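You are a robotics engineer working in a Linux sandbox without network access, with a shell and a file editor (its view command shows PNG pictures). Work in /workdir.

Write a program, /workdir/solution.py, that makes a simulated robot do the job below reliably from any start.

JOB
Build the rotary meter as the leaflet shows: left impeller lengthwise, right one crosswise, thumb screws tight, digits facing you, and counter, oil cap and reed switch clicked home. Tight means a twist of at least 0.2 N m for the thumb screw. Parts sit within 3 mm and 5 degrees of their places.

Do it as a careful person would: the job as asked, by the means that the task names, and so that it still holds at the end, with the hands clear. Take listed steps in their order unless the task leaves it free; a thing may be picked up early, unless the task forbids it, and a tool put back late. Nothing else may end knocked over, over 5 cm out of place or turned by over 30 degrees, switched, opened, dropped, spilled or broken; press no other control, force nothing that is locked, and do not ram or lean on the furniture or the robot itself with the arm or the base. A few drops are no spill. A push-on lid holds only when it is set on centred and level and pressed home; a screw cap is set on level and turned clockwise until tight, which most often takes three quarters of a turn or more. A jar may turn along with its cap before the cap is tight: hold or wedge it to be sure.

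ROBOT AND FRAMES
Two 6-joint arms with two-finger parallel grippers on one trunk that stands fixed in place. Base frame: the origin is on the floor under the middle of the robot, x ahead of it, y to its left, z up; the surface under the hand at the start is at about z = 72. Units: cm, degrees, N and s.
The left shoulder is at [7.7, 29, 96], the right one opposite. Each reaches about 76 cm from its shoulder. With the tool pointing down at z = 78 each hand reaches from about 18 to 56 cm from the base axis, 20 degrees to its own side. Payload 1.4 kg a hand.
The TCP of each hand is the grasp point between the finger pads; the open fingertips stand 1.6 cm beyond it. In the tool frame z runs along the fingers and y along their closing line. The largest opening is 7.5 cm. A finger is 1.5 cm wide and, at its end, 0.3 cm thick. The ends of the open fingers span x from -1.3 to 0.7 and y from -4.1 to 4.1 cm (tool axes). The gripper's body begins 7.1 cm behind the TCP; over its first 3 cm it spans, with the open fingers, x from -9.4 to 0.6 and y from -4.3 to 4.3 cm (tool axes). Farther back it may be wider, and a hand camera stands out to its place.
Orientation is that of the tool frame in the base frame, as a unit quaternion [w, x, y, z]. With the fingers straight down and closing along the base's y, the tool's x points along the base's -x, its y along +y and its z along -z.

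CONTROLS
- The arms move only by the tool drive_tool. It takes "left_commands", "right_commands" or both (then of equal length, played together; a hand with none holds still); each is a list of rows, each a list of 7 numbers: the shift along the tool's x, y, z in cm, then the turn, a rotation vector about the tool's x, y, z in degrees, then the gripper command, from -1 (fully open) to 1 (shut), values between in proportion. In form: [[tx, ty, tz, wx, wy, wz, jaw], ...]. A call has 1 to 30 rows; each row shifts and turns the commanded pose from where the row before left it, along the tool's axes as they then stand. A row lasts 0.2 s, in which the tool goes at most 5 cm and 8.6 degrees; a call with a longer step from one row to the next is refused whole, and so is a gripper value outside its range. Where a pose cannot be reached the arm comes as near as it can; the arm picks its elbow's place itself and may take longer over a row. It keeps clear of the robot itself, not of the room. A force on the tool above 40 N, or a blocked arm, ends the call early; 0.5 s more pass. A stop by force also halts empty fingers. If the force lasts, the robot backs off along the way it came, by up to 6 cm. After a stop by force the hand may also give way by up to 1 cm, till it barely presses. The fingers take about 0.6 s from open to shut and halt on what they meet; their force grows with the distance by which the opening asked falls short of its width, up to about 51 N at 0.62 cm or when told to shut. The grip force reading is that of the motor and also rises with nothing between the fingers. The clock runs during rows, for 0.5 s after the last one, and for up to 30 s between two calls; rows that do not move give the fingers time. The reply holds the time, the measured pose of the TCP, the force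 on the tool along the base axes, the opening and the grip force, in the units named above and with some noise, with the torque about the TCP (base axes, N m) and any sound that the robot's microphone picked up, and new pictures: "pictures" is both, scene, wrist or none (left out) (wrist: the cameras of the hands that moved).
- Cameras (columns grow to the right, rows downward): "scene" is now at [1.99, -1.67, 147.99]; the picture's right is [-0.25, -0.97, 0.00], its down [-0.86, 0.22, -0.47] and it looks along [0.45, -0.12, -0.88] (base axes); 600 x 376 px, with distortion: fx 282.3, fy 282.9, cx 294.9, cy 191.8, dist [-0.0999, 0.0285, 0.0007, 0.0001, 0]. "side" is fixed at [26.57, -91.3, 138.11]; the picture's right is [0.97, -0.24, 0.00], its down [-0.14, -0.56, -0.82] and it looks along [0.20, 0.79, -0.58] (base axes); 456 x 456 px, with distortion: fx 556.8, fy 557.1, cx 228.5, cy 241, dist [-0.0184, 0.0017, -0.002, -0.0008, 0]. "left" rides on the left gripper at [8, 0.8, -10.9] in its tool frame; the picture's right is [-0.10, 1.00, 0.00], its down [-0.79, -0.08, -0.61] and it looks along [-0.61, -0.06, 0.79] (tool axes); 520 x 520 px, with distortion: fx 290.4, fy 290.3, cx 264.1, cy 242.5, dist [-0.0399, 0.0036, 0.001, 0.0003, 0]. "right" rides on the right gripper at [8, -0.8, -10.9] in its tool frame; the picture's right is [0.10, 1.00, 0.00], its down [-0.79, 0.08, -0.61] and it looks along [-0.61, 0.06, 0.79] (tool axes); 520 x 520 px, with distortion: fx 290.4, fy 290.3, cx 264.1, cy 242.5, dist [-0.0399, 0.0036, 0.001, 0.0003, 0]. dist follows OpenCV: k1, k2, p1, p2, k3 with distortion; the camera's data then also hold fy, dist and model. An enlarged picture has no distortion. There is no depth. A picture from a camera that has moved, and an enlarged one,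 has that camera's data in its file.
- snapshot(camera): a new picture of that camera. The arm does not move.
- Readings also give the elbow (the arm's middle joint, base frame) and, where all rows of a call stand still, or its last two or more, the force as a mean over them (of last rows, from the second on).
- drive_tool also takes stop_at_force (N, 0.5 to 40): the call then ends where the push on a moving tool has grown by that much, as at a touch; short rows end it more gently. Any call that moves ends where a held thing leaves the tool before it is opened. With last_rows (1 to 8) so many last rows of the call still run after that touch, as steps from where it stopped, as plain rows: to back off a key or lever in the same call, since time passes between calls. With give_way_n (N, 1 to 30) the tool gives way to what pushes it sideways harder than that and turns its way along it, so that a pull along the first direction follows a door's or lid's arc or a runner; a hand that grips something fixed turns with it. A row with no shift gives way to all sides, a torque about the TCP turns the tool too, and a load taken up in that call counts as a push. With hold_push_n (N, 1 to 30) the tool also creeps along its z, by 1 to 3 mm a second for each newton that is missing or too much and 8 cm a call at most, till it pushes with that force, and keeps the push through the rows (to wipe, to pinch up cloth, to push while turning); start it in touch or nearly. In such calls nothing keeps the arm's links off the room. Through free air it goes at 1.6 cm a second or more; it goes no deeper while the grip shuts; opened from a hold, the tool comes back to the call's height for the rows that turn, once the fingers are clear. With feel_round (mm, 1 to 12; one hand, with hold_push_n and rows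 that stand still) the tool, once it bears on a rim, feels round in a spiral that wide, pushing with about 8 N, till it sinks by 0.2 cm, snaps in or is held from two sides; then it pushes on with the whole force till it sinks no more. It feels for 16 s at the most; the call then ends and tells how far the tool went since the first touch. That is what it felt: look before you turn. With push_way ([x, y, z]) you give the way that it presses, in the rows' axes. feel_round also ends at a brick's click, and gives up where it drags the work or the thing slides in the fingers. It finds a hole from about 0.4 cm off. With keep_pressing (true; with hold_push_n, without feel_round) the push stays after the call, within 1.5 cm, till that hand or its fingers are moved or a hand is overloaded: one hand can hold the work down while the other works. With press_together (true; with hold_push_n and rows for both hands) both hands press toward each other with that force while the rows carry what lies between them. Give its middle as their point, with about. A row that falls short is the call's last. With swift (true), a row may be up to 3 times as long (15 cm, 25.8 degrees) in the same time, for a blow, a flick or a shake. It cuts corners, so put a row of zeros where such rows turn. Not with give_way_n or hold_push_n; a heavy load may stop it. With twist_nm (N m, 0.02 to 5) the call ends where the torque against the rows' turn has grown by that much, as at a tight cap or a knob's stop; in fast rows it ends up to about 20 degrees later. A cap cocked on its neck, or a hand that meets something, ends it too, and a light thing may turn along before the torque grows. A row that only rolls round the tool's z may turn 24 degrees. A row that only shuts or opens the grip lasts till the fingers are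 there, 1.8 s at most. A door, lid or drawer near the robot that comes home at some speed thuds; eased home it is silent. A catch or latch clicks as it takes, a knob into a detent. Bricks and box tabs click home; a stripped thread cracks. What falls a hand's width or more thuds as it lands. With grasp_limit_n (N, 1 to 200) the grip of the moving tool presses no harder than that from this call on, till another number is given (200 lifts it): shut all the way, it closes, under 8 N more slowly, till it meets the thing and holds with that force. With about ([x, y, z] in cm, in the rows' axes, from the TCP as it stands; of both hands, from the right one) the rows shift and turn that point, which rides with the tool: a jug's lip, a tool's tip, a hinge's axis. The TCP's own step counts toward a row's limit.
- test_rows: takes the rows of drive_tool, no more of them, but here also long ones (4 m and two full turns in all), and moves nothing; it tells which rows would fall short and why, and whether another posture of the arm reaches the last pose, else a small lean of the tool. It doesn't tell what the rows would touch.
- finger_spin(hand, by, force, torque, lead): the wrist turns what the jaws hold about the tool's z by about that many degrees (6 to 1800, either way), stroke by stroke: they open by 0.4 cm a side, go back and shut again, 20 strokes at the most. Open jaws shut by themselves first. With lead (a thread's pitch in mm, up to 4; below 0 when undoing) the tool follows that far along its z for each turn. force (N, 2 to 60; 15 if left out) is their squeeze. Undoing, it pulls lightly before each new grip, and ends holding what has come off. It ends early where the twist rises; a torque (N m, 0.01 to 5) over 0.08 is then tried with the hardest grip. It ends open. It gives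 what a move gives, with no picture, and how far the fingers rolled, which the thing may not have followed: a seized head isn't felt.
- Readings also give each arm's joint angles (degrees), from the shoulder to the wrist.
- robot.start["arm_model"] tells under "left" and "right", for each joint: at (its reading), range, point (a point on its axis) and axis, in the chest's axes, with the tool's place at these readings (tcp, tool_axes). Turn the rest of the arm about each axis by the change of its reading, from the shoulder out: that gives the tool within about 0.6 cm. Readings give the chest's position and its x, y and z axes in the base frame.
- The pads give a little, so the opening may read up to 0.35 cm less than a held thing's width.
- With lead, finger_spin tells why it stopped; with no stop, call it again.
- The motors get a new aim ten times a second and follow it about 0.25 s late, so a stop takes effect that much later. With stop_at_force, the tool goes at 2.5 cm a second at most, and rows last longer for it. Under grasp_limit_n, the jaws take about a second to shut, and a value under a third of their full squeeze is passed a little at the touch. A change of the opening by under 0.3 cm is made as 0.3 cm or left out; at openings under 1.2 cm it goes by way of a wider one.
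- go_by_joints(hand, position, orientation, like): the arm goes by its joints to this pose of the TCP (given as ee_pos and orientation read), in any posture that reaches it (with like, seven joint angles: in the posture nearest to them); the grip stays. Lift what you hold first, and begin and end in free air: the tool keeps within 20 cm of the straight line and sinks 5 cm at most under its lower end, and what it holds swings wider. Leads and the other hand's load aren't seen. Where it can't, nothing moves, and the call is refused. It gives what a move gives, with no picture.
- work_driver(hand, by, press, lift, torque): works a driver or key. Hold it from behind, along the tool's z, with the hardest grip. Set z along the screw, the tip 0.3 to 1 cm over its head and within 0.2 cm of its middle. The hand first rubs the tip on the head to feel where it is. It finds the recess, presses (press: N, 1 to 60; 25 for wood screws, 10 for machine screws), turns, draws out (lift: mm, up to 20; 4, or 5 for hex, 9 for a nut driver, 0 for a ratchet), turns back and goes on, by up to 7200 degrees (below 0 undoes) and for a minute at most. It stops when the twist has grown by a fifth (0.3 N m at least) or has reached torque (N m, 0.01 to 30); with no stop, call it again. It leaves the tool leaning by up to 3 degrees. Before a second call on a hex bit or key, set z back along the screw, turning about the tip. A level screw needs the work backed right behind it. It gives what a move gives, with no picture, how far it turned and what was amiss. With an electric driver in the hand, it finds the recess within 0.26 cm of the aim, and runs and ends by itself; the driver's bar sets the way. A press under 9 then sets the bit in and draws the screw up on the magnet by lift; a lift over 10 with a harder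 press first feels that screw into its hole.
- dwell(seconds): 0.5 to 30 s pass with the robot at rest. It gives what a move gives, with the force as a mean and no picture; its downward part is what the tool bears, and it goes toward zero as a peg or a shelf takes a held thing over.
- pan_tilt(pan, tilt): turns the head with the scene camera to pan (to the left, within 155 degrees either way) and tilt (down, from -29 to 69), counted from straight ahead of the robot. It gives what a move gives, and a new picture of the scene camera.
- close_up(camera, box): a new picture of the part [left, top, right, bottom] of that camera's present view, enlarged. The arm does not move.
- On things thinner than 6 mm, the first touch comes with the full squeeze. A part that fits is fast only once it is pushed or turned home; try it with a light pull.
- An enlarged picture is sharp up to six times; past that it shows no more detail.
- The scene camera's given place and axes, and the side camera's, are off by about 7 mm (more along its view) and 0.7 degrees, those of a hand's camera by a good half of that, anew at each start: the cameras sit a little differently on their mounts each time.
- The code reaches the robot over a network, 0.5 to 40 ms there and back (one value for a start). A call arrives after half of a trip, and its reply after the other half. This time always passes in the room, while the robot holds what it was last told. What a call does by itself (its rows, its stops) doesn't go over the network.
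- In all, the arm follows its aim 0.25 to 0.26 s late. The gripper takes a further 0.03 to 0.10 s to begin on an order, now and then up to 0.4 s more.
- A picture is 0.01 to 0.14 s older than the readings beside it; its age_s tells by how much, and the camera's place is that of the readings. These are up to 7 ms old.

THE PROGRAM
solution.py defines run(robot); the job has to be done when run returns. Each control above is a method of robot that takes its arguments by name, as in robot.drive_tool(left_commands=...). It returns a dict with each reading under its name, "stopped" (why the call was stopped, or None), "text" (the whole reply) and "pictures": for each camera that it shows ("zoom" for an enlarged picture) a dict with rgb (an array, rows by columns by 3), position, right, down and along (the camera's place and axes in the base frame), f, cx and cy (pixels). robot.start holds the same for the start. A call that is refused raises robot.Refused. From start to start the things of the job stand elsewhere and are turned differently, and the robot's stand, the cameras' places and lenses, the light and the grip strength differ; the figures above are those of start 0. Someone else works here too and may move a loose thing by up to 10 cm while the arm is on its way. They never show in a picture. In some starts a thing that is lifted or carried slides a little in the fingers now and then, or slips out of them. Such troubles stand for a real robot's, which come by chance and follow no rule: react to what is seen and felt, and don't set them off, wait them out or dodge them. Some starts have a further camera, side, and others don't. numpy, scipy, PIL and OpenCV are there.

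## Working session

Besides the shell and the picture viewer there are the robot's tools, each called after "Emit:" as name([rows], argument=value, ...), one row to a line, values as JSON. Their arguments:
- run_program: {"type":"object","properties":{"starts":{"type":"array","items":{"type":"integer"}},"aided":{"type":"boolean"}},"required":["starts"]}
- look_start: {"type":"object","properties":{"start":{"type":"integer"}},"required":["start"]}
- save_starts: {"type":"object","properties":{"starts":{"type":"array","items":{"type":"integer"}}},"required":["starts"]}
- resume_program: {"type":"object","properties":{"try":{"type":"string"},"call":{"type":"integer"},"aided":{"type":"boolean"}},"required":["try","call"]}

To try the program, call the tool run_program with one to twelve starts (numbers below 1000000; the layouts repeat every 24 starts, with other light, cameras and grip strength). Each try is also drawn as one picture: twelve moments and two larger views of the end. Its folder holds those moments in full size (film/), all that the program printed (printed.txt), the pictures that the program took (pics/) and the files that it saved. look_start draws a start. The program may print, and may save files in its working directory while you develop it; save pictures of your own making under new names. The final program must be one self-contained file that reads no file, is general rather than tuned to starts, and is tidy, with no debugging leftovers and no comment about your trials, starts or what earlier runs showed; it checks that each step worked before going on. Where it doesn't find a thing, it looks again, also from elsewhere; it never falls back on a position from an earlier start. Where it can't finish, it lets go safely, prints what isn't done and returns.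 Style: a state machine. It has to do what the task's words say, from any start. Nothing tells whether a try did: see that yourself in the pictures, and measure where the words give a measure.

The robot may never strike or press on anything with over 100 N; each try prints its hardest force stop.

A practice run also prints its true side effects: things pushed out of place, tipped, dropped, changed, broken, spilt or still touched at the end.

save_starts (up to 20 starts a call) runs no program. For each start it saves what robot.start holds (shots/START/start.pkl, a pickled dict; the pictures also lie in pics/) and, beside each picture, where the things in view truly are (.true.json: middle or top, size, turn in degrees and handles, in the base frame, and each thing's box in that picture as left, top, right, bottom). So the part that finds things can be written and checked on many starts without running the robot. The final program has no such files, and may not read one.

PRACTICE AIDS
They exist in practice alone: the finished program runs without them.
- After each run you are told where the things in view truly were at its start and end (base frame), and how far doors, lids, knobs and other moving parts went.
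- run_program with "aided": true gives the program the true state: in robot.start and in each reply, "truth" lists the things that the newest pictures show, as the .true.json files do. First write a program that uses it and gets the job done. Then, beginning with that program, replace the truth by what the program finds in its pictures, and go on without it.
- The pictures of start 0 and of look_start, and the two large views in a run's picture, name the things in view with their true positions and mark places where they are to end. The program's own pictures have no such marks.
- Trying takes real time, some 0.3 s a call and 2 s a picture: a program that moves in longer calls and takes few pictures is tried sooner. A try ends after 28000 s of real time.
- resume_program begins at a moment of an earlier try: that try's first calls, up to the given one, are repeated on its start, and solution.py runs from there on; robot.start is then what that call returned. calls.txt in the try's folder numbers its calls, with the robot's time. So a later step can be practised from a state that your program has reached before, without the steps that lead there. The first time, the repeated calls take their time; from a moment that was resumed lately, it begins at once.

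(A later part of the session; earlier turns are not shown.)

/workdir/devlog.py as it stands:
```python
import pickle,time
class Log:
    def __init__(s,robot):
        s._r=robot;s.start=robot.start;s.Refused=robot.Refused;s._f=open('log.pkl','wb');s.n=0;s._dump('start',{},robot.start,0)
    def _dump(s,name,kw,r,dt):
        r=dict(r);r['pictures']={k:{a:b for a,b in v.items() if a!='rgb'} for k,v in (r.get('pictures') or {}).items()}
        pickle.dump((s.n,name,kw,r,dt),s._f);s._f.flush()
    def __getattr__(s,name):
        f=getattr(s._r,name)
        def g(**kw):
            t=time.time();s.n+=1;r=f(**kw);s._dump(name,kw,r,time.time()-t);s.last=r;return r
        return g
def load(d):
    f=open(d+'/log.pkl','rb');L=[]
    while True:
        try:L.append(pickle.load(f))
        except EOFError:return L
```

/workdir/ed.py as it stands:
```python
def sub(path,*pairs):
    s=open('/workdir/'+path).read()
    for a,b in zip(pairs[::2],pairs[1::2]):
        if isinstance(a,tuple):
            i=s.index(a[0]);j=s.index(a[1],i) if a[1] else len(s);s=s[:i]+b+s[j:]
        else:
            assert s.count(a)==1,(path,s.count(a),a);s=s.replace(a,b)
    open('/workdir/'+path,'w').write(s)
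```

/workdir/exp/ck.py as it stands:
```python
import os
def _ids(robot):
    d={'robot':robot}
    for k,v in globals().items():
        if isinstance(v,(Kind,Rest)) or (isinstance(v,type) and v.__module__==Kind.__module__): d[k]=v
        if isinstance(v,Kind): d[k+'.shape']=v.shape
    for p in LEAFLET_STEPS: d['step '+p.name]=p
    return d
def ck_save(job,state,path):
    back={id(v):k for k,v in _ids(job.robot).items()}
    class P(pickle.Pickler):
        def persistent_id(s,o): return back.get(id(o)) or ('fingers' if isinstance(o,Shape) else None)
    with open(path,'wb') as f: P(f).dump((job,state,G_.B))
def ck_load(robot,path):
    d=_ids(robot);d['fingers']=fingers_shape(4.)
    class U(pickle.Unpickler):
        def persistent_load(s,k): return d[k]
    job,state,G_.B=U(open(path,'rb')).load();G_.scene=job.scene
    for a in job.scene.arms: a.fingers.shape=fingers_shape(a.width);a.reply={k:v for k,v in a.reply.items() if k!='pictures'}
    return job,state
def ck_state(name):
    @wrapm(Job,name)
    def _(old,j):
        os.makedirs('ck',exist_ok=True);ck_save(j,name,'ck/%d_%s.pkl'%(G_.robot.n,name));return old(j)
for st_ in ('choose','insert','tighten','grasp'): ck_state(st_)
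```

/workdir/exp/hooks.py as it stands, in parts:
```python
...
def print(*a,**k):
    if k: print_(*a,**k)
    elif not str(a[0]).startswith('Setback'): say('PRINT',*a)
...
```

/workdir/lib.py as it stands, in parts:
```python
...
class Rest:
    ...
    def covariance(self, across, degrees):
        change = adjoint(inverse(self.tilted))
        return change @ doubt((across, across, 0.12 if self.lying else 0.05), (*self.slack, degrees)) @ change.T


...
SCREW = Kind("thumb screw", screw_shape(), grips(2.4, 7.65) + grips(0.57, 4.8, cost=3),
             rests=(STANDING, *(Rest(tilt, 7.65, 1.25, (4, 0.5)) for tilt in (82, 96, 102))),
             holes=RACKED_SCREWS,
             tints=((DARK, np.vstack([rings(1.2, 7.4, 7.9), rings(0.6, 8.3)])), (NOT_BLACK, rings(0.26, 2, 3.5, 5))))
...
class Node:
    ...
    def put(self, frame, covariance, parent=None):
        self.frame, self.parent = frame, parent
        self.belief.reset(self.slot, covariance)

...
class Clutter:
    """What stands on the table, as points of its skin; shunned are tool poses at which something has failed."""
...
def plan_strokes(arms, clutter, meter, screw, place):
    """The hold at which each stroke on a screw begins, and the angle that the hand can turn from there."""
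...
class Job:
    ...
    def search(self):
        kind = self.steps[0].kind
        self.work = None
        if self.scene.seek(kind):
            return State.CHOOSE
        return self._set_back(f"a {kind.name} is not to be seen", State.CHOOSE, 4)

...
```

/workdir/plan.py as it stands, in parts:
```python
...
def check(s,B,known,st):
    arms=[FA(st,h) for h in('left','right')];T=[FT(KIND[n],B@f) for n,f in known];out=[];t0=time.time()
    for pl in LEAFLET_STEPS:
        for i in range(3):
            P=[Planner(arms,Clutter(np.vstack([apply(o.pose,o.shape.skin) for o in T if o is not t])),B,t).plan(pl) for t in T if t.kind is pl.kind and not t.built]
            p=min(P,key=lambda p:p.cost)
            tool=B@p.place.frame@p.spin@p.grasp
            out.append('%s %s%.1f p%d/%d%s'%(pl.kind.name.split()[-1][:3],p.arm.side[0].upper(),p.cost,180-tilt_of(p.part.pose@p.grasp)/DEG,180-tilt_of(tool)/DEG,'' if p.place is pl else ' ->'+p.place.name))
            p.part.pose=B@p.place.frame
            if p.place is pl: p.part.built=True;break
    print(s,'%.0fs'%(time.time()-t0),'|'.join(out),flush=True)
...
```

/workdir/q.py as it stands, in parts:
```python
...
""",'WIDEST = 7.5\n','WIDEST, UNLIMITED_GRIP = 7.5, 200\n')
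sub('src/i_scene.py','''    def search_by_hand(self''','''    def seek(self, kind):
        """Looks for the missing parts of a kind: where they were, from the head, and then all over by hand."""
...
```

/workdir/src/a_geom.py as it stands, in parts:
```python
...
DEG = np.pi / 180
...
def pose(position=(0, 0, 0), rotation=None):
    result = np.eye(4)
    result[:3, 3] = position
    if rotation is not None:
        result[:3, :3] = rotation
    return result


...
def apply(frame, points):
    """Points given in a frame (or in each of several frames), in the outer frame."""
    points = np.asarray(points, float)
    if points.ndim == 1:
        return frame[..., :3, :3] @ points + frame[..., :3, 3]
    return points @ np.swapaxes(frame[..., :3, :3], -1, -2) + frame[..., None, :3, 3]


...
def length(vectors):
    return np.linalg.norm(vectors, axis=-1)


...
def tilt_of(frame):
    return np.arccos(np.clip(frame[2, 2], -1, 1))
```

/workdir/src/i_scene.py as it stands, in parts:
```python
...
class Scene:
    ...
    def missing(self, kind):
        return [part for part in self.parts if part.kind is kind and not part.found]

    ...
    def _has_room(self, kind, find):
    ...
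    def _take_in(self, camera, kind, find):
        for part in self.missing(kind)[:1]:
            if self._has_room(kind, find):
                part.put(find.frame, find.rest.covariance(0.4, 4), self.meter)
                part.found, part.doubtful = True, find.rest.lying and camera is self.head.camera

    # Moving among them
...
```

```bash
cd /workdir && cat > /tmp/e.py <<'EOF'
from ed import sub
sub('src/i_scene.py','''        for part in self.missing(kind)[:1]:
            if self._has_room(kind, find):
                part.put(find.frame, find.rest.covariance(0.4, 4), self.meter)
                part.found, part.doubtful = True, find.rest.lying and camera is self.head.camera
''','''        if self.missing(kind) and self._has_room(kind, find):
            part = min(self.missing(kind), key=lambda part: length((part.frame - find.frame)[:3, 3]))
            part.put(find.frame, find.rest.covariance(0.4, 4), self.meter)
            part.found, part.doubtful = True, find.rest.lying and camera is self.head.camera
''')
sub('plan.py','''        for i in range(3):
''','''        if pl.thread:
            t=min([t for t in T if t.kind is SCREW],key=lambda t:length((t.pose-B@pl.frame)[:3,3]))
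            p,sw=plan_strokes(arms,Clutter(np.vstack([apply(o.pose,o.shape.skin) for o in T if o is not t])),B,t,pl)
            out.append('T %s%.1f p%d sw%d'%(p.arm.side[0].upper(),p.cost,180-tilt_of(p.part.pose@p.grasp)/DEG,sw/DEG+.5));continue
        for i in range(3):
''')
EOF
./py /tmp/e.py && python3 build.py devlog.py exp/simple.py exp/hooks.py exp/ck.py && timeout 500 ./py plan.py 0 9
```

```text
0 30s imp L0.5 p25/25|imp L0.9 p35/35|pin R0.8 p19/19|pin R1.1 p30/30|pla R1.2 p15/15|bea R1.7 p15/15|bea L4.4 p30/30|gea R0.6 p0/0|gea R1.0 p19/19|cou L1.4 p30/30|cov R0.5 p10/10|scr L0.5 p25/25|scr L12.3 p9/23 ->mat|scr R1.8 p42/40|T R2.9 p15 sw120|T R2.8 p10 sw120|cou R1.6 p10/10|cap R1.5 p25/25|swi R1.0 p15/15
9 14s imp L0.2 p15/15|imp L1.2 p26/30|pin L0.7 p5/5|pin L0.8 p10/10|pla L2.8 p35/35|bea L1.6 p0/0|bea L1.8 p0/0|gea L0.6 p5/5|gea L0.9 p15/15|cou L0.5 p10/10|cov L0.3 p5/5|scr L0.2 p15/15|scr L0.3 p19/19|T L2.8 p10 sw120|T L2.8 p15 sw120|cou L0.5 p25/25|cap L1.5 p19/19|swi L3.5 p50/50
```

```bash
cd /workdir && (nohup ./py plan.py $(seq 1 23) > /tmp/plan_all.txt 2>&1 &) ; sleep 1
```

```text
(no output)
```

Emit:
run_program(starts=[9,2,5,7], aided=true)

```text
start 9: the program ran to its end; ended at 340 s after 200 calls; force stops 0; side effects: none; picture: runs/019_start9/film.png
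truly, at the start (base frame, cm): impeller middle [28.3, 62.2, 75.0], turned -122.0 degrees; dowel pin middle [25.1, 47.7, 74.2], turned -45.0 degrees; ball bearing middle [34.2, 31.7, 72.6], turned 47.0 degrees; timing gear middle [56.4, 41.6, 72.7], turned 138.0 degrees; impeller middle [42.1, 50.6, 77.6], turned -80.0 degrees; dowel pin middle [29.0, 43.8, 74.2], turned -45.0 degrees; ball bearing middle [25.4, 36.9, 72.6], turned -73.0 degrees; timing gear middle [49.5, 46.8, 72.7], turned 61.0 degrees; head plate middle [66.6, 23.0, 72.7], turned -44.0 degrees; magnet coupling middle [31.2, 18.1, 72.6], turned -135.0 degrees; gear cover middle [47.7, 18.3, 74.5], turned -95.0 degrees; thumb screw middle [30.6, 51.6, 76.6], turned -45.0 degrees; thumb screw middle [37.0, 45.2, 76.6], turned -45.0 degrees; oil cap middle [48.5, 4.6, 72.9], turned -172.0 degrees; counter middle [56.5, 5.5, 73.8], turned -26.0 degrees; reed switch middle [40.5, 33.6, 74.1], turned -177.0 degrees
truly, at the end (base frame, cm): impeller middle [48.5, 31.4, 77.7], turned 45.0 degrees; dowel pin middle [51.9, 30.5, 78.5], turned -154.0 degrees; ball bearing middle [34.2, 31.7, 72.6], turned 47.0 degrees; timing gear middle [56.4, 41.6, 72.7], turned 138.0 degrees; impeller middle [46.2, 33.7, 77.7], turned -46.0 degrees; dowel pin middle [45.4, 37.0, 78.5], turned -163.0 degrees; ball bearing middle [25.4, 36.9, 72.6], turned -73.0 degrees; timing gear middle [49.5, 46.8, 72.7], turned 61.0 degrees; head plate middle [66.6, 23.0, 72.7], turned -44.0 degrees; magnet coupling middle [31.2, 18.1, 72.6], turned -135.0 degrees; gear cover middle [47.7, 18.3, 74.5], turned -95.0 degrees; thumb screw middle [30.6, 51.6, 76.6], turned -45.0 degrees; thumb screw middle [37.0, 45.2, 76.6], turned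 -45.0 degrees; oil cap middle [48.5, 4.6, 72.9], turned -172.0 degrees; counter middle [56.5, 5.5, 73.8], turned -26.0 degrees; reed switch middle [40.5, 33.6, 74.1], turned -177.0 degrees

start 2: the program ran to its end; ended at 1379 s after 744 calls; force stops 0; side effects: none; picture: runs/019_start2/film.png
truly, at the start (base frame, cm): impeller middle [71.7, 19.9, 76.7], turned 28.0 degrees; dowel pin middle [41.5, 21.0, 74.2], turned -90.0 degrees; ball bearing middle [28.6, 8.1, 72.6], turned -109.0 degrees; timing gear middle [28.5, -6.3, 72.7], turned -12.0 degrees; impeller middle [56.1, 0.7, 73.1], turned 176.0 degrees; dowel pin middle [41.5, 15.5, 74.2], turned -90.0 degrees; ball bearing middle [46.8, -16.9, 72.6], turned 0.0 degrees; timing gear middle [30.0, -32.0, 72.7], turned 89.0 degrees; head plate middle [55.4, -28.1, 72.7], turned -123.0 degrees; magnet coupling middle [29.8, 13.8, 72.6], turned -100.0 degrees; gear cover middle [56.4, -12.1, 74.4], turned 66.0 degrees; thumb screw middle [49.0, 23.6, 73.9], turned -144.0 degrees; thumb screw middle [48.1, 10.8, 76.6], turned -90.0 degrees; oil cap middle [35.1, -4.5, 72.9], turned -117.0 degrees; counter middle [35.5, -22.3, 73.8], turned -135.0 degrees; reed switch middle [37.8, 6.1, 74.0], turned -3.0 degrees
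truly, at the end (base frame, cm): impeller middle [46.5, -3.9, 77.7], turned 91.0 degrees; dowel pin middle [48.4, -10.1, 78.5], turned -169.0 degrees; ball bearing middle [46.6, -3.9, 79.2], turned 180.0 degrees; timing gear middle [46.6, -3.9, 80.4], turned 26.0 degrees; impeller middle [46.5, -7.1, 77.7], turned 0.0 degrees; dowel pin middle [48.3, -0.9, 78.5], turned -146.0 degrees; ball bearing middle [46.6, -7.1, 79.2], turned -7.0 degrees; timing gear middle [46.6, -7.1, 80.4], turned -23.0 degrees; head plate middle [46.6, -5.6, 78.6], turned -90.0 degrees; magnet coupling middle [46.6, -3.9, 81.7], turned 133.0 degrees; gear cover middle [46.6, -5.5, 81.7], turned -89.0 degrees; thumb screw middle [49.0, 23.6, 73.9], turned -144.0 degrees; thumb screw middle [46.1, -0.2, 81.7], turned -55.0 degrees; oil cap middle [35.1, -4.5, 72.9], turned -117.0 degrees; counter middle [35.5, -22.3, 73.8], turned -135.0 degrees; reed switch middle [37.8, 6.1, 74.0], turned -3.0 degrees

start 5: the program ran to its end; ended at 2393 s after 1291 calls; force stops 0; side effects: none; picture: runs/019_start5/film.png
truly, at the start (base frame, cm): impeller middle [55.5, 20.0, 77.6], turned -65.0 degrees; dowel pin middle [41.5, 21.0, 74.2], turned -90.0 degrees; ball bearing middle [28.5, 6.1, 72.6], turned 143.0 degrees; timing gear middle [26.8, -1.6, 72.7], turned 135.0 degrees; impeller middle [49.8, 5.2, 76.7], turned -62.0 degrees; dowel pin middle [41.5, 15.5, 74.2], turned -90.0 degrees; ball bearing middle [38.9, 2.1, 72.6], turned -33.0 degrees; timing gear middle [33.7, 0.4, 72.7], turned 57.0 degrees; head plate middle [65.6, -33.1, 72.7], turned -178.0 degrees; magnet coupling middle [48.7, -17.8, 72.6], turned 103.0 degrees; gear cover middle [40.9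, -27.6, 74.4], turned -129.0 degrees; thumb screw middle [48.1, 19.8, 76.6], turned -90.0 degrees; thumb screw middle [48.1, 10.8, 76.6], turned -90.0 degrees; oil cap middle [35.0, -15.2, 72.9], turned -88.0 degrees; counter middle [28.6, -21.5, 73.8], turned -77.0 degrees; reed switch middle [44.3, 4.1, 74.0], turned 83.0 degrees
truly, at the end (base frame, cm): impeller middle [46.5, -7.1, 77.7], turned 0.0 degrees; dowel pin middle [48.3, -10.1, 78.5], turned -137.0 degrees; ball bearing middle [46.5, -3.9, 79.1], turned 86.0 degrees; timing gear middle [46.5, -3.9, 80.4], turned 84.0 degrees; impeller middle [46.5, -3.9, 77.7], turned -90.0 degrees; dowel pin middle [48.3, -0.9, 78.5], turned -148.0 degrees; ball bearing middle [46.5, -7.1, 79.1], turned -90.0 degrees; timing gear middle [46.5, -7.1, 80.4], turned -134.0 degrees; head plate middle [46.5, -5.5, 78.6], turned -90.0 degrees; magnet coupling middle [46.5, -3.9, 81.7], turned 74.0 degrees; gear cover middle [46.5, -5.5, 81.7], turned -90.0 degrees; thumb screw middle [46.1, -0.2, 81.1], turned -82.0 degrees; thumb screw middle [46.1, -10.8, 81.1], turned -126.0 degrees; oil cap middle [47.8, -8.0, 84.2], turned -87.0 degrees; counter middle [46.5, -3.8, 85.2], turned -75.0 degrees; reed switch middle [42.3, 6.2, 72.7], turned -71.0 degrees

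start 7: the program ran to its end; ended at 1500 s after 692 calls; force stops 0; side effects: none; picture: runs/019_start7/film.png
truly, at the start (base frame, cm): impeller middle [55.5, 15.0, 77.6], turned -65.0 degrees; dowel pin middle [41.5, 16.0, 74.2], turned -90.0 degrees; ball bearing middle [35.3, -12.9, 72.6], turned 168.0 degrees; timing gear middle [36.1, -26.2, 72.7], turned 78.0 degrees; impeller middle [54.2, 0.4, 76.7], turned 45.0 degrees; dowel pin middle [41.5, 10.5, 74.2], turned -90.0 degrees; ball bearing middle [27.5, -16.0, 72.6], turned -105.0 degrees; timing gear middle [32.7, 10.7, 72.7], turned 142.0 degrees; head plate middle [53.4, -23.7, 72.8], turned 88.0 degrees; magnet coupling middle [40.3, -11.6, 72.7], turned 2.0 degrees; gear cover middle [44.9, -36.2, 74.4], turned -87.0 degrees; thumb screw middle [48.1, 14.8, 76.6], turned -90.0 degrees; thumb screw middle [48.1, 5.8, 76.6], turned -90.0 degrees; oil cap middle [30.2, -21.4, 72.9], turned 69.0 degrees; counter middle [33.5, -35.9, 73.8], turned -138.0 degrees; reed switch middle [32.6, -5.5, 74.0], turned 91.0 degrees
truly, at the end (base frame, cm): impeller middle [46.5, -8.9, 77.7], turned -91.0 degrees; dowel pin middle [48.3, -15.1, 78.5], turned -101.0 degrees; ball bearing middle [46.5, -8.9, 79.1], turned 99.0 degrees; timing gear middle [46.5, -12.1, 80.4], turned -62.0 degrees; impeller middle [46.5, -12.1, 77.7], turned -3.0 degrees; dowel pin middle [48.3, -5.9, 78.5], turned -100.0 degrees; ball bearing middle [46.4, -12.1, 79.1], turned 115.0 degrees; timing gear middle [46.5, -8.9, 80.4], turned 144.0 degrees; head plate middle [46.5, -10.5, 78.6], turned -90.0 degrees; magnet coupling middle [46.5, -8.9, 81.7], turned -25.0 degrees; gear cover middle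 [46.5, -10.5, 81.7], turned -89.0 degrees; thumb screw middle [46.1, -5.2, 81.1], turned -95.0 degrees; thumb screw middle [46.1, -15.8, 81.1], turned -131.0 degrees; oil cap middle [30.2, -21.4, 72.9], turned 69.0 degrees; counter middle [35.8, -38.0, 74.0], turned -146.0 degrees; reed switch middle [32.6, -5.5, 74.0], turned 91.0 degrees
```

```bash
cd /workdir; for s in 9 2 5 7; do echo == $s; grep -E "SETBACK|PRINT|END|MISSING|Error|TEXT|cpu" runs/019_start$s/out.txt | cut -c1-220; done
```

```text
== 9
MISSING [] leaflet True
	cpu 63
SETBACK #190 t334 no hand gets at the head plate
MISSING [] leaflet True
	cpu 45
SETBACK #200 t340 no hand gets at the head plate
PRINT Not done: head plate, left ball bearing, right ball bearing, left timing gear, right timing gear, magnet coupling, gear cover, left thumb screw, right thumb screw, tight left thumb screw, tight right thumb screw, c
END #200 t340 cpu 141
== 2
MISSING [] leaflet True
	cpu 64
	cpu 15
SETBACK #74 t169 the impeller is no longer where it was
	cpu 10
SETBACK #231 t404 the head plate lies a little differently
SETBACK #272 t462 the ball bearing lies a little differently
SETBACK #300 t502 the left ball bearing does not sit right
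SETBACK #343 t562 the right ball bearing does not sit right
SETBACK #354 t584 the timing gear lies a little differently
SETBACK #469 t768 the gear cover has to be taken anew
SETBACK #511 t850 the gear cover sticks 0.3 cm above its place
SETBACK #534 t881 the gear cover does not sit right
SETBACK #571 t936 the gear cover does not sit right
	TEXT #610 t1016 ["left hand out of reach, approached as far as the arm can: row 7 (row 7: the arm would meet the robot's body; short by 1.8 cm and 1.0 degrees)"]
SETBACK #610 t1016 the left arm was stopped: out of reach
SETBACK #673 t1098 the thumb screw is not where it was seen
	TEXT #679 t1127 ["left hand out of reach, approached as far as the arm can: row 9 (row 9: the arm would meet the robot's body; short by 1.8 cm and 0.0 degrees)"]
SETBACK #679 t1127 the left arm was stopped: out of reach
SETBACK #682 t1132 the thumb screw is not where it was seen
	cpu 43
	cpu 11
SETBACK #699 t1198 the thumb screw is not where it was seen
MISSING [] leaflet True
	cpu 49
	TEXT #717 t1276 ["left hand out of reach, approached as far as the arm can: row 9 (row 9: the arm would meet the robot's body; short by 1.9 cm and 0.0 degrees)"]
SETBACK #717 t1276 the left arm was stopped: out of reach
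	cpu 12
SETBACK #722 t1296 the thumb screw lies a little differently
SETBACK #724 t1300 the thumb screw lies a little differently
SETBACK #726 t1303 the thumb screw is not where it was seen
	cpu 21
SETBACK #733 t1334 the thumb screw lies a little differently
SETBACK #735 t1337 the thumb screw is not where it was seen
	cpu 24
SETBACK #742 t1372 the thumb screw lies a little differently
PRINT Not done: right thumb screw, tight left thumb screw, tight right thumb screw, counter, oil cap, reed switch
END #744 t1379 cpu 438
== 5
MISSING ['thumb screw'] leaflet True
	cpu 65
SETBACK #306 t516 the magnet coupling is not where it was seen
	TEXT #390 t643 ["left hand out of reach, approached as far as the arm can: row 17 (row 17: the arm would meet the robot's body; short by 3.1 cm and 8.0 degrees)"]
SETBACK #390 t643 the left arm was stopped: out of reach
	TEXT #492 t1001 ['stopped in row 7 (left hand): the torque grew by the amount asked; the commanded pose is now the measured one']
	TEXT #547 t1258 ['stopped in row 9 (right hand): the torque grew by the amount asked; the commanded pose is now the measured one']
	TEXT #601 t1337 ['heard: snap']
	TEXT #626 t1376 ['heard: snap']
SETBACK #809 t1630 the reed switch does not go in
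SETBACK #949 t1815 the reed switch does not go in
SETBACK #955 t1834 the reed switch is not where it was seen
	TEXT #997 t1908 ['heard: pop']
SETBACK #1107 t2072 the reed switch does not go in
	TEXT #1206 t2219 ['right hand out of reach, approached as far as the arm can: row 5 (row 5: joint 6 at its end (1 is at the shoulder); short by 0.8 cm and 3.0 degrees)']
SETBACK #1206 t2219 the right arm was stopped: out of reach
SETBACK #1254 t2309 the fingers do not get down to the reed switch
	TEXT #1257 t2316 ['left hand out of reach, approached as far as the arm can: row 4 (row 4: joint 4 at its end (1 is at the shoulder); short by 1.2 cm and 0.0 degrees)']
SETBACK #1257 t2316 the left arm was stopped: out of reach
	TEXT #1284 t2364 ['stops so far: 1', 'stopped in row 8 (left hand): the arm was blocked; the commanded pose is now the measured one']
SETBACK #1284 t2364 the left arm was stopped: stopped in row 8 (left hand): the arm was blocked; the commanded pose is now the measured one
	TEXT #1285 t2366 ['stops so far: 1']
	TEXT #1286 t2372 ['stops so far: 1']
	TEXT #1287 t2377 ['stops so far: 1']
	TEXT #1288 t2379 ['stops so far: 1']
	TEXT #1289 t2381 ['stops so far: 1']
	TEXT #1290 t2388 ['stops so far: 1']
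	TEXT #1291 t2393 ['stops so far: 1']
PRINT Not done: reed switch
END #1291 t2393 cpu 239
== 7
MISSING [] leaflet True
	cpu 56
SETBACK #285 t472 the timing gear is not where it was seen
	TEXT #401 t656 ["right hand out of reach, approached as far as the arm can: row 17 (row 17: the arm would meet the robot's body; short by 1.2 cm and 4.0 degrees)"]
SETBACK #401 t656 the right arm was stopped: out of reach
	TEXT #404 t664 ["left hand out of reach, approached as far as the arm can: row 15 (row 15: the arm would meet the robot's body; short by 0.8 cm and 0.0 degrees)"]
SETBACK #404 t664 the left arm was stopped: out of reach
	TEXT #513 t1012 ['stopped in row 11 (right hand): the torque grew by the amount asked; the commanded pose is now the measured one']
	TEXT #537 t1041 ['right hand out of reach, approached as far as the arm can: row 1 (row 1: joint 4 at its end (1 is at the shoulder); short by 0.4 cm and 1.0 degrees)']
SETBACK #537 t1041 the right arm was stopped: out of reach
	TEXT #563 t1150 ["right hand out of reach, approached as far as the arm can: row 1 (row 1: the arm can't take that pose from this posture; short by 0.0 cm and 3.0 degrees)"]
SETBACK #563 t1150 the right arm was stopped: out of reach
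	TEXT #597 t1303 ['stopped in row 14 (right hand): the torque grew by the amount asked; the commanded pose is now the measured one']
SETBACK #622 t1341 the fingers do not get down to the counter
SETBACK #647 t1379 the fingers missed the counter
SETBACK #651 t1386 the counter is not where it was seen
MISSING [] leaflet True
	cpu 37
SETBACK #666 t1434 the counter is not where it was seen
	cpu 12
SETBACK #672 t1460 the counter is not where it was seen
	cpu 9
SETBACK #677 t1475 the counter lies a little differently
SETBACK #679 t1480 the counter is not where it was seen
MISSING ['thumb screw'] leaflet True
	cpu 36
SETBACK #692 t1499 no hand gets at the counter
PRINT Not done: counter, oil cap, reed switch
END #692 t1499 cpu 263
```

```bash
cd /workdir && cat psum.py; grep -c . /tmp/plan_all.txt; python3 - <<'EOF'
import re
for l in open('/tmp/plan_all.txt'):
    p=l.split(' ',2)
    if len(p)<3: print(l);continue
    print(p[0],p[1],[x for x in p[2].strip().split('|') if '->' in x or float(re.search(r' [LR]([\d.]+|inf)',x).group(1))>4.5])
EOF
```

```text
import sys,re
for l in [*open('/tmp/pa.txt'),*open('/tmp/pb.txt')]:
    a=l.split(' ',2);print(a[0],a[1],'|'.join(x.strip() for x in a[2].split('|') if float(re.search(r' [LR](\S+)',x)[1])>2.5))
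25
1 25s ['imp R8.0 p20/20 ->mat', 'imp Linf p89/140', 'scr R11.0 p27/18 ->mat']
2 26s ['imp R5.2 p35/54', 'cov R5.0 p19/19 ->mat']
3 14s ['imp R10.0 p36/35 ->mat', 'pla R6.9 p35/35 ->mat', 'cov R4.7 p10/10 ->mat']
4 20s ['pla R4.6 p19/19', 'scr R10.6 p21/18 ->mat']
5 20s []
6 27s ['scr L9.4 p33/12 ->mat']
7 15s []
8 55s ['scr R7.2 p18/28 ->mat', 'swi R6.7 p23/70']
9 43s []
10 120s ['imp L7.1 p30/30 ->mat', 'imp L7.9 p40/40 ->mat', 'swi L13.5 p32/24 ->mat']
11 34s ['bea L10.6 p0/0 ->mat', 'swi L5.9 p54/54']
12 84s ['pla R6.4 p4/4 ->mat', 'scr L5.3 p10/27 ->mat', 'scr L8.9 p19/17 ->mat']
13 23s ['scr R5.0 p50/54']
14 41s ['imp R10.0 p45/45 ->mat', 'scr L9.1 p19/17 ->mat']
15 62s ['pla R5.4 p4/4 ->mat', 'cov R3.8 p4/4 ->mat', 'scr L8.7 p11/23 ->mat']
16 33s ['scr R7.0 p11/12 ->mat']
17 37s ['imp L7.6 p19/20 ->mat']
18 27s ['pla R7.5 p34/35 ->mat', 'bea R5.0 p45/45']Traceback (most recent call last):
  File "<stdin>", line 5, in <module>
AttributeError: 'NoneType' object has no attribute 'group'
```

```bash
cd /workdir && tail -n 7 /tmp/plan_all.txt | cut -c1-200; grep -E "FOUND head" runs/019_start9/out.txt; grep -E "^PLAN" runs/019_start9/out.txt; echo; awk '/CHOOSE #5[5-9]/,/APPROACH #8/' runs/019_start5/out.txt | cut -c1-200 | head -120
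```

```text
Traceback (most recent call last):
  File "/workdir/plan.py", line 39, in <module>
    for s in map(int,sys.argv[1:]): check(s,*layout(s))
                                    ~~~~~^^^^^^^^^^^^^^
  File "/workdir/plan.py", line 32, in check
    p=min(P,key=lambda p:p.cost)
ValueError: min() iterable argument is empty
FOUND head plate 8.3 TRUE [20.3 6.9 0.7] foot 0.0 yaw 1 tilt 0 belief [20.12 6.72 0.7 ] yaw 1 tilt 1
FOUND head plate 8.4 TRUE [20.3 6.9 0.7] foot 0.0 yaw 1 tilt 0 belief [20.14 6.72 0.7 ] yaw 1 tilt 1
PLAN impeller -> left impeller left c0.2 w0.78 pinch [0. 0. 7.] rel10 [28. 40. 91. 44. -9. 59.] [5. 37. 94. 38. -1. 0.]
PLAN impeller -> right impeller left c1.2 w0.78 pinch [0. 0. 7.] rel30 [74. 52. 88. 51. -25. -71.] [7. 32. 106. 22. -24. 48.]
PLAN dowel pin -> left dowel pin left c0.7 w0.80 pinch [0. 0. 2.7] rel10 [34. 22. 135. 20. 8. -71.] [9. 38. 95. 38. -5. 24.]
PLAN dowel pin -> right dowel pin left c0.8 w0.80 pinch [0. 0. 2.7] rel10 [45. 21. 138. 17. 7. -60.] [0. 50. 73. 47. -2. 5.]
PLAN head plate -> head plate left cinf w5.90 pinch [0. 0. 0.8] rel-140 [-11. 146. 24. -206. 21. -26.] [-4. 135. 24. -193. 25. -33.]
PLAN head plate -> head plate left cinf w5.90 pinch [0. 0. 0.8] rel-140 [-11. 146. 24. -206. 21. -26.] [-4. 135. 24. -193. 25. -33.]

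CHOOSE #551 t1262
PLAN counter -> counter right c0.6 w4.00 pinch [0. 0. 2.] rel20 [16. 21. 141. 18. 20. -87.] [31. 48. 63. 59. 17. -58.]
APPROACH #551 t1262
	#553 r counter m0.86 n205 s1.9 [-0.06 0.01 -0.22 0.28 0.21 0.11] 
GRASP #553 t1266
	#556 r counter m0.79 n205 s2.6 [-0.08 -0.01 -0.18 -0.33 0.05 -0.02] 
	trim 0.0 x5 [0.05 0.41] [-0.11 0.28 0.06 -5.03 -1.48 -1.25] h0.49
	#562 r counter m0.77 n205 s1.2 [-0.15 -0. -0.08 -0.13 0.21 -0.01] 
	trim 0.0 x4 [-0.15 0.27] [-0.18 0.22 0.14 -8.49 -2.46 -1.34] h0.94
	#567 r counter m0.77 n205 s3.1 [-0.01 -0.02 -0.07 -0.07 0.01 0.72] 
	trim 0.0 x3 [-0.15 0.22] [-0.13 0.25 0.1 -11.13 -3.45 -1.12] h1.44
LIFT #572 t1294
	#574 r counter m0.87 n178 s2.9 [0.08 -0.23 0.01 0.29 -0.59 3.81] 
	in hand [-0.74 0.01 0.29 -0.4 11.45 -0.25] w 3.97 TRUE [16.2 -17.4 4.2] foot 2.4 yaw 18 tilt 1 belief [16.22 -17.6 4.04] yaw 18 tilt 1
CARRY #574 t1298
	#576 r counter m0.88 n205 s1.1 [0.01 -0.11 0.04 0.02 0.01 -0.17] 
	#577 r plate m0.00 n0 s0.0 [0. 0. 0. 0. 0. 0.] REJ
	#577 r cover m0.63 n185 s1.6 [0.03 0. -0.05 0.12 -0.08 0.32] 
INSERT #577 t1303
	#579 r counter m0.88 n205 s0.8 [0.01 -0.07 0.03 0.03 -0. 0.04] 
	#580 r plate m0.00 n0 s0.0 [-0. -0. -0. 0. -0. 0.] REJ
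	#580 r cover m0.76 n181 s0.8 [-0.03 0.05 -0.02 -0. 0.1 0.09] 
	trim 0.8 x5 [0.05 0.07] [-0.13 0.04 0.02 0.62 0.75 -0.62] h1.52
	#586 r counter m0.87 n205 s0.6 [0. -0.05 0.02 0.01 0.01 -0.05] 
	#587 r plate m0.00 n0 s0.0 [-0. 0. 0. -0. -0. 0.] REJ
	#587 r cover m0.78 n184 s1.9 [-0.05 0.11 -0.01 -0.03 0.04 0.25] 
	trim 0.8 x4 [-0.17 0.13] [-0.09 0.01 0.02 0.31 0.6 -0.7 ] h1.54
	#592 r counter m0.88 n205 s0.5 [0. -0.04 0.02 0.01 0.01 0.03] 
	#593 r plate m0.00 n0 s0.0 [0. -0. 0. -0. 0. -0.] REJ
	#593 r cover m0.76 n184 s1.0 [0. 0.04 -0.04 -0.01 0.05 0.16] 
	trim 0.8 x3 [-0.09 0.04] [-0.03 -0.06 0.01 0.23 0.52 -0.78] h1.60
	press 3 2 #598 t1331 [0.1 -0.07 -0.38] F [2.4, 1.6, 1.6]
	= counter [0.12 -0.02 0.24 -0.87 -1.03 2. ] TRUE [-1.6 0. 13.3] foot 11.4 yaw 2 tilt 1 belief [-1.61 0.09 13.34] yaw 2 tilt 1
PRESS #598 t1331
	press 10 0.0 #599 t1333 [-0.01 -0.01 -0.03] F [-0.4, 0.4, 12.5]
	press 15 0.0 #600 t1335 [-0.02 0.06 0.07] F [-0.2, 0.6, 18.6]
	TEXT #601 t1337 ['heard: snap']
	press 22 0.0 #601 t1337 [-0.15 -0.04 -0.25] F [1.1, 0.1, 23.7]
	= counter [0.04 0.12 -0.02 -0.58 -0.95 3.2 ] TRUE [-1.6 0. 13.1] foot 11.3 yaw 3 tilt 0 belief [-1.74 0.01 13.08] yaw 3 tilt 1
RELEASE #602 t1339
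CHECK #604 t1343
	#605 r plate m0.00 n0 s0.0 [0. -0. -0. 0. -0. -0.] REJ
	#605 r cover m0.76 n137 s1.2 [-0.08 0.04 -0.06 0.07 0.1 0.25] 
	#606 r counter m0.88 n205 s1.6 [0.01 0.09 0.03 0.47 0.32 3.3 ] 
	= counter [0.02 0.03 0.07 0.46 0.31 3.29] TRUE [-1.6 0. 13.1] foot 11.3 yaw 3 tilt 0 belief [-1.61 0.03 13.17] yaw 3 tilt 1
CHOOSE #606 t1343
PLAN oil cap -> oil cap right c1.5 w1.80 pinch [0. 0. 1.3] rel30 [19. 31. 128. 10. 28. -69.] [22. 43. 75. 50. 28. -65.]
APPROACH #606 t1343
	#608 r cap m0.80 n165 s2.4 [-0.09 0.14 -0.21 0.68 0.9 0.78] 
GRASP #608 t1349
	#611 r cap m0.77 n165 s1.8 [-0.03 0.01 -0.14 -0.04 0.15 0.14] 
	trim 0.0 x2 [0.15 0.19] [0.04 0.07 -0.04 -0.86 1.75 -4.83] h0.35
	#614 r cap m0.76 n165 s1.2 [-0.02 0.06 -0.08 0.1 -0.07 0.41] 
	trim 0.0 x0 [0.05 0.07] [0.05 0.07 -0.05 -0.8 1.65 -4.42] h0.40
LIFT #616 t1361
	#618 r cap m0.81 n120 s2.0 [0.05 -0. 0.03 0.32 -3.24 0.86] 
	in hand [-0.22 0.08 -0.08 3.6 0.54 4.58] w 1.67 TRUE [10.1 -11.8 3.4] foot 2.4 yaw 3 tilt 3 belief [10.06 -11.78 3.17] yaw 3 tilt 3
CARRY #618 t1364
	#620 r cap m0.79 n119 s0.3 [-0.01 0.02 -0.01 0.06 0.12 0.01] 
	#621 r cover m0.76 n298 s2.6 [0.01 0.06 -0.04 0.29 0.37 0.11] 
	#621 r counter m0.88 n117 s2.6 [0.06 -0.08 -0.02 -0.17 -0.19 -0.15] 
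INSERT #621 t1369
	#623 r cap m0.81 n119 s0.4 [0.01 -0.05 0.03 -0.01 -0.05 0.13] 
	#624 r cover m0.81 n275 s1.2 [-0.06 0.02 -0.05 -0.09 0.25 0.01] 
	#624 r counter m0.90 n76 s0.6 [0.01 -0.03 0. -0.06 0.06 0. ] 
	trim 0.9 x0 [0.03 -0.05] [0.03 -0.05 -0. 0.15 0.77 -2.2 ] h1.28
	= oil cap [0. 0.1 0.27 -0.27 -0.54 2.43] TRUE [2.5 1.3 12.4] foot 11.5 yaw 2 tilt 1 belief [2.4 1.29 12.41] yaw 2 tilt 0
PRESS #625 t1374
	TEXT #626 t1376 ['heard: snap']
	press 10 0.0 #626 t1376 [0.07 -0.01 -0.1 ] F [-1.2, 1.0, 10.9]
	= oil cap [-0.04 0.21 -0. -0.24 -0.82 3.92] TRUE [2.5 1.3 12.2] foot 11.3 yaw 3 tilt 1 belief [2.28 1.25 12.14] yaw 4 tilt 1
RELEASE #627 t1377
CHECK #629 t1381
	#630 r cover m0.86 n257 s2.0 [-0.09 0.18 -0.02 0.12 0.17 0.26] 
	#630 r counter m0.90 n100 s1.2 [0.02 -0.03 -0.01 -0.06 -0.02 -0.09] 
	#631 r cap m0.81 n166 s0.7 [-0.01 0.05 -0. 0.47 0.09 1.3 ] 
	= oil cap [0. 0.01 0.03 0.46 0.09 1.3 ] TRUE [2.5 1.3 12.2] foot 11.3 yaw 3 tilt 0 belief [2.5 1.3 12.17] yaw 1 tilt 1
CHOOSE #631 t1381
PLAN reed switch -> reed switch left c1.6 w1.46 pinch [0. 0. 2.8] rel40 [-26. 41. 110. -3. -26. 36.] [-39. 34. 87. 19. -1. 1.]
APPROACH #631 t1381
	#634 l switch m0.75 n168 s1.4 [-0.01 0.34 0.14 0.25 0.44 -6.95] WIDE(0.63) 
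GRASP #634 t1396
	square x3 [0.2 1.4 -0.18]
	#639 l switch m0.75 n170 s2.0 [-0.09 -0.19 0.07 -0.17 -0. 1.48] 
	trim 2.0 x5 [-0.62 -0.19] [-0.02 -0.13 -0.02 1.45 2.68 -2.22] h1.96
	#645 l switch m0.79 n171 s0.9 [-0.03 -0.07 -0.01 0.1 -0.04 -0.52] 
	trim 2.0 x4 [-0.06 -0.18] [-0.06 -0.1 0.01 2.58 4.87 -2.57] h1.54
	#650 l switch m0.78 n169 s0.7 [-0.01 -0.07 -0.01 -0.01 -0.08 -0.01] 
	trim 2.0 x3 [-0.08 -0.15] [-0.05 -0.12 -0. 3.03 5.63 -2.6 ] h1.39
	#655 l switch m0.82 n157 s1.0 [0.03 -0.06 -0.04 0.16 0.05 -0.19] 
	trim 0.0 x5 [-0.24 -0.04] [-0.04 -0.06 0. 4.16 7.92 -2.71] h0.55
	#661 l switch m0.81 n158 s0.7 [-0.04 -0.04 -0.04 0.1 0.02 0.01] 
	trim 0.0 x4 [-0.06 -0.08] [0.01 -0.17 -0.04 4.87 9.51 -3.24] h0.33
	#666 l switch m0.81 n158 s0.8 [-0.01 -0.03 -0.04 0.14 -0.01 -0.31] 
	trim 0.0 x3 [0.01 -0.18] [-0.18 -0.21 0.03 5.63 11.77 -3.69] h0.51
LIFT #671 t1446
	#673 l switch m0.79 n154 s2.3 [0.45 0.05 -0.08 8.05 -5.63 -3.09] WIDE(0.46) 
	in hand [-0.23 0.14 0.45 8.56 14.36 6.91] w 1.31 TRUE [-9.6 -1. 5.1] foot 3.0 yaw -175 tilt 10 belief [-9.81 -1.1 5.07] yaw -8 tilt 10
CARRY #673 t1449
	#675 l switch m0.74 n124 s1.0 [0.09 -0.06 -0.01 -0.03 -0.4 0.49] 
	#676 l cover m0.88 n171 s1.7 [0.11 -0.11 -0.02 0.13 -0.16 0.1 ] 
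	#676 l counter m0.85 n352 s2.7 [0.06 -0.08 -0.08 -0.17 0.04 0.31] 
INSERT #676 t1454
	#679 l switch m0.75 n139 s0.7 [0.04 -0.03 -0. 0.05 0.16 0.51] 
	#680 l cover m0.88 n179 s1.4 [0.13 0.01 0.03 0.03 -0.17 0.19] 
	#680 l counter m0.85 n348 s2.1 [0.04 -0.05 -0.05 -0.16 0.13 0.22] 
	trim 1.2 x5 [-0.28 -0.52] [-0.29 -0.41 -0.01 -0.6 1.02 -2.25] h1.68
	#686 l switch m0.72 n140 s0.9 [0.01 -0. -0. -0.05 0.17 -0.1 ] 
	#687 l cover m0.88 n179 s0.8 [-0. 0.02 -0. 0.07 -0.08 0.1 ] 
	#687 l counter m0.86 n352 s1.6 [0.02 -0.03 -0.03 -0.11 0.06 0.15] 
	trim 1.2 x4 [-0.28 -0.41] [-0.28 -0.41 -0.01 -0.62 0.82 -2.06] h1.70
	#692 l switch m0.74 n140 s0.7 [0.01 -0. -0. -0.06 0.11 -0.18] 
	#693 l cover m0.88 n179 s0.8 [0.04 0.01 0.02 0.02 -0.13 0.08] 
	#693 l counter m0.86 n352 s1.3 [0.03 -0.03 -0.03 -0.12 0.02 0.1 ] 
	trim 1.2 x3 [-0.24 -0.4 ] [-0.27 -0.38 -0.01 -0.42 0.61 -1.91] h1.71
	press 3 2 #698 t1483 [0.23 0.17 0.08] F [-2.4, 1.6, 5.7]
	#701 l switch m0.75 n140 s0.6 [-0. 0.01 0. -0.02 0.06 0.21] 
	#702 l cover m0.87 n185 s0.9 [0.06 0.01 -0. 0.03 -0.16 0.11] 
	#702 l counter m0.86 n345 s1.4 [0.04 -0.04 -0.04 -0.1 0.03 0.08] 
	trim 1.2 x5 [-0.2 -0.37] [-0.29 -0.36 -0. -0.74 0.59 -1.96] h1.57
```

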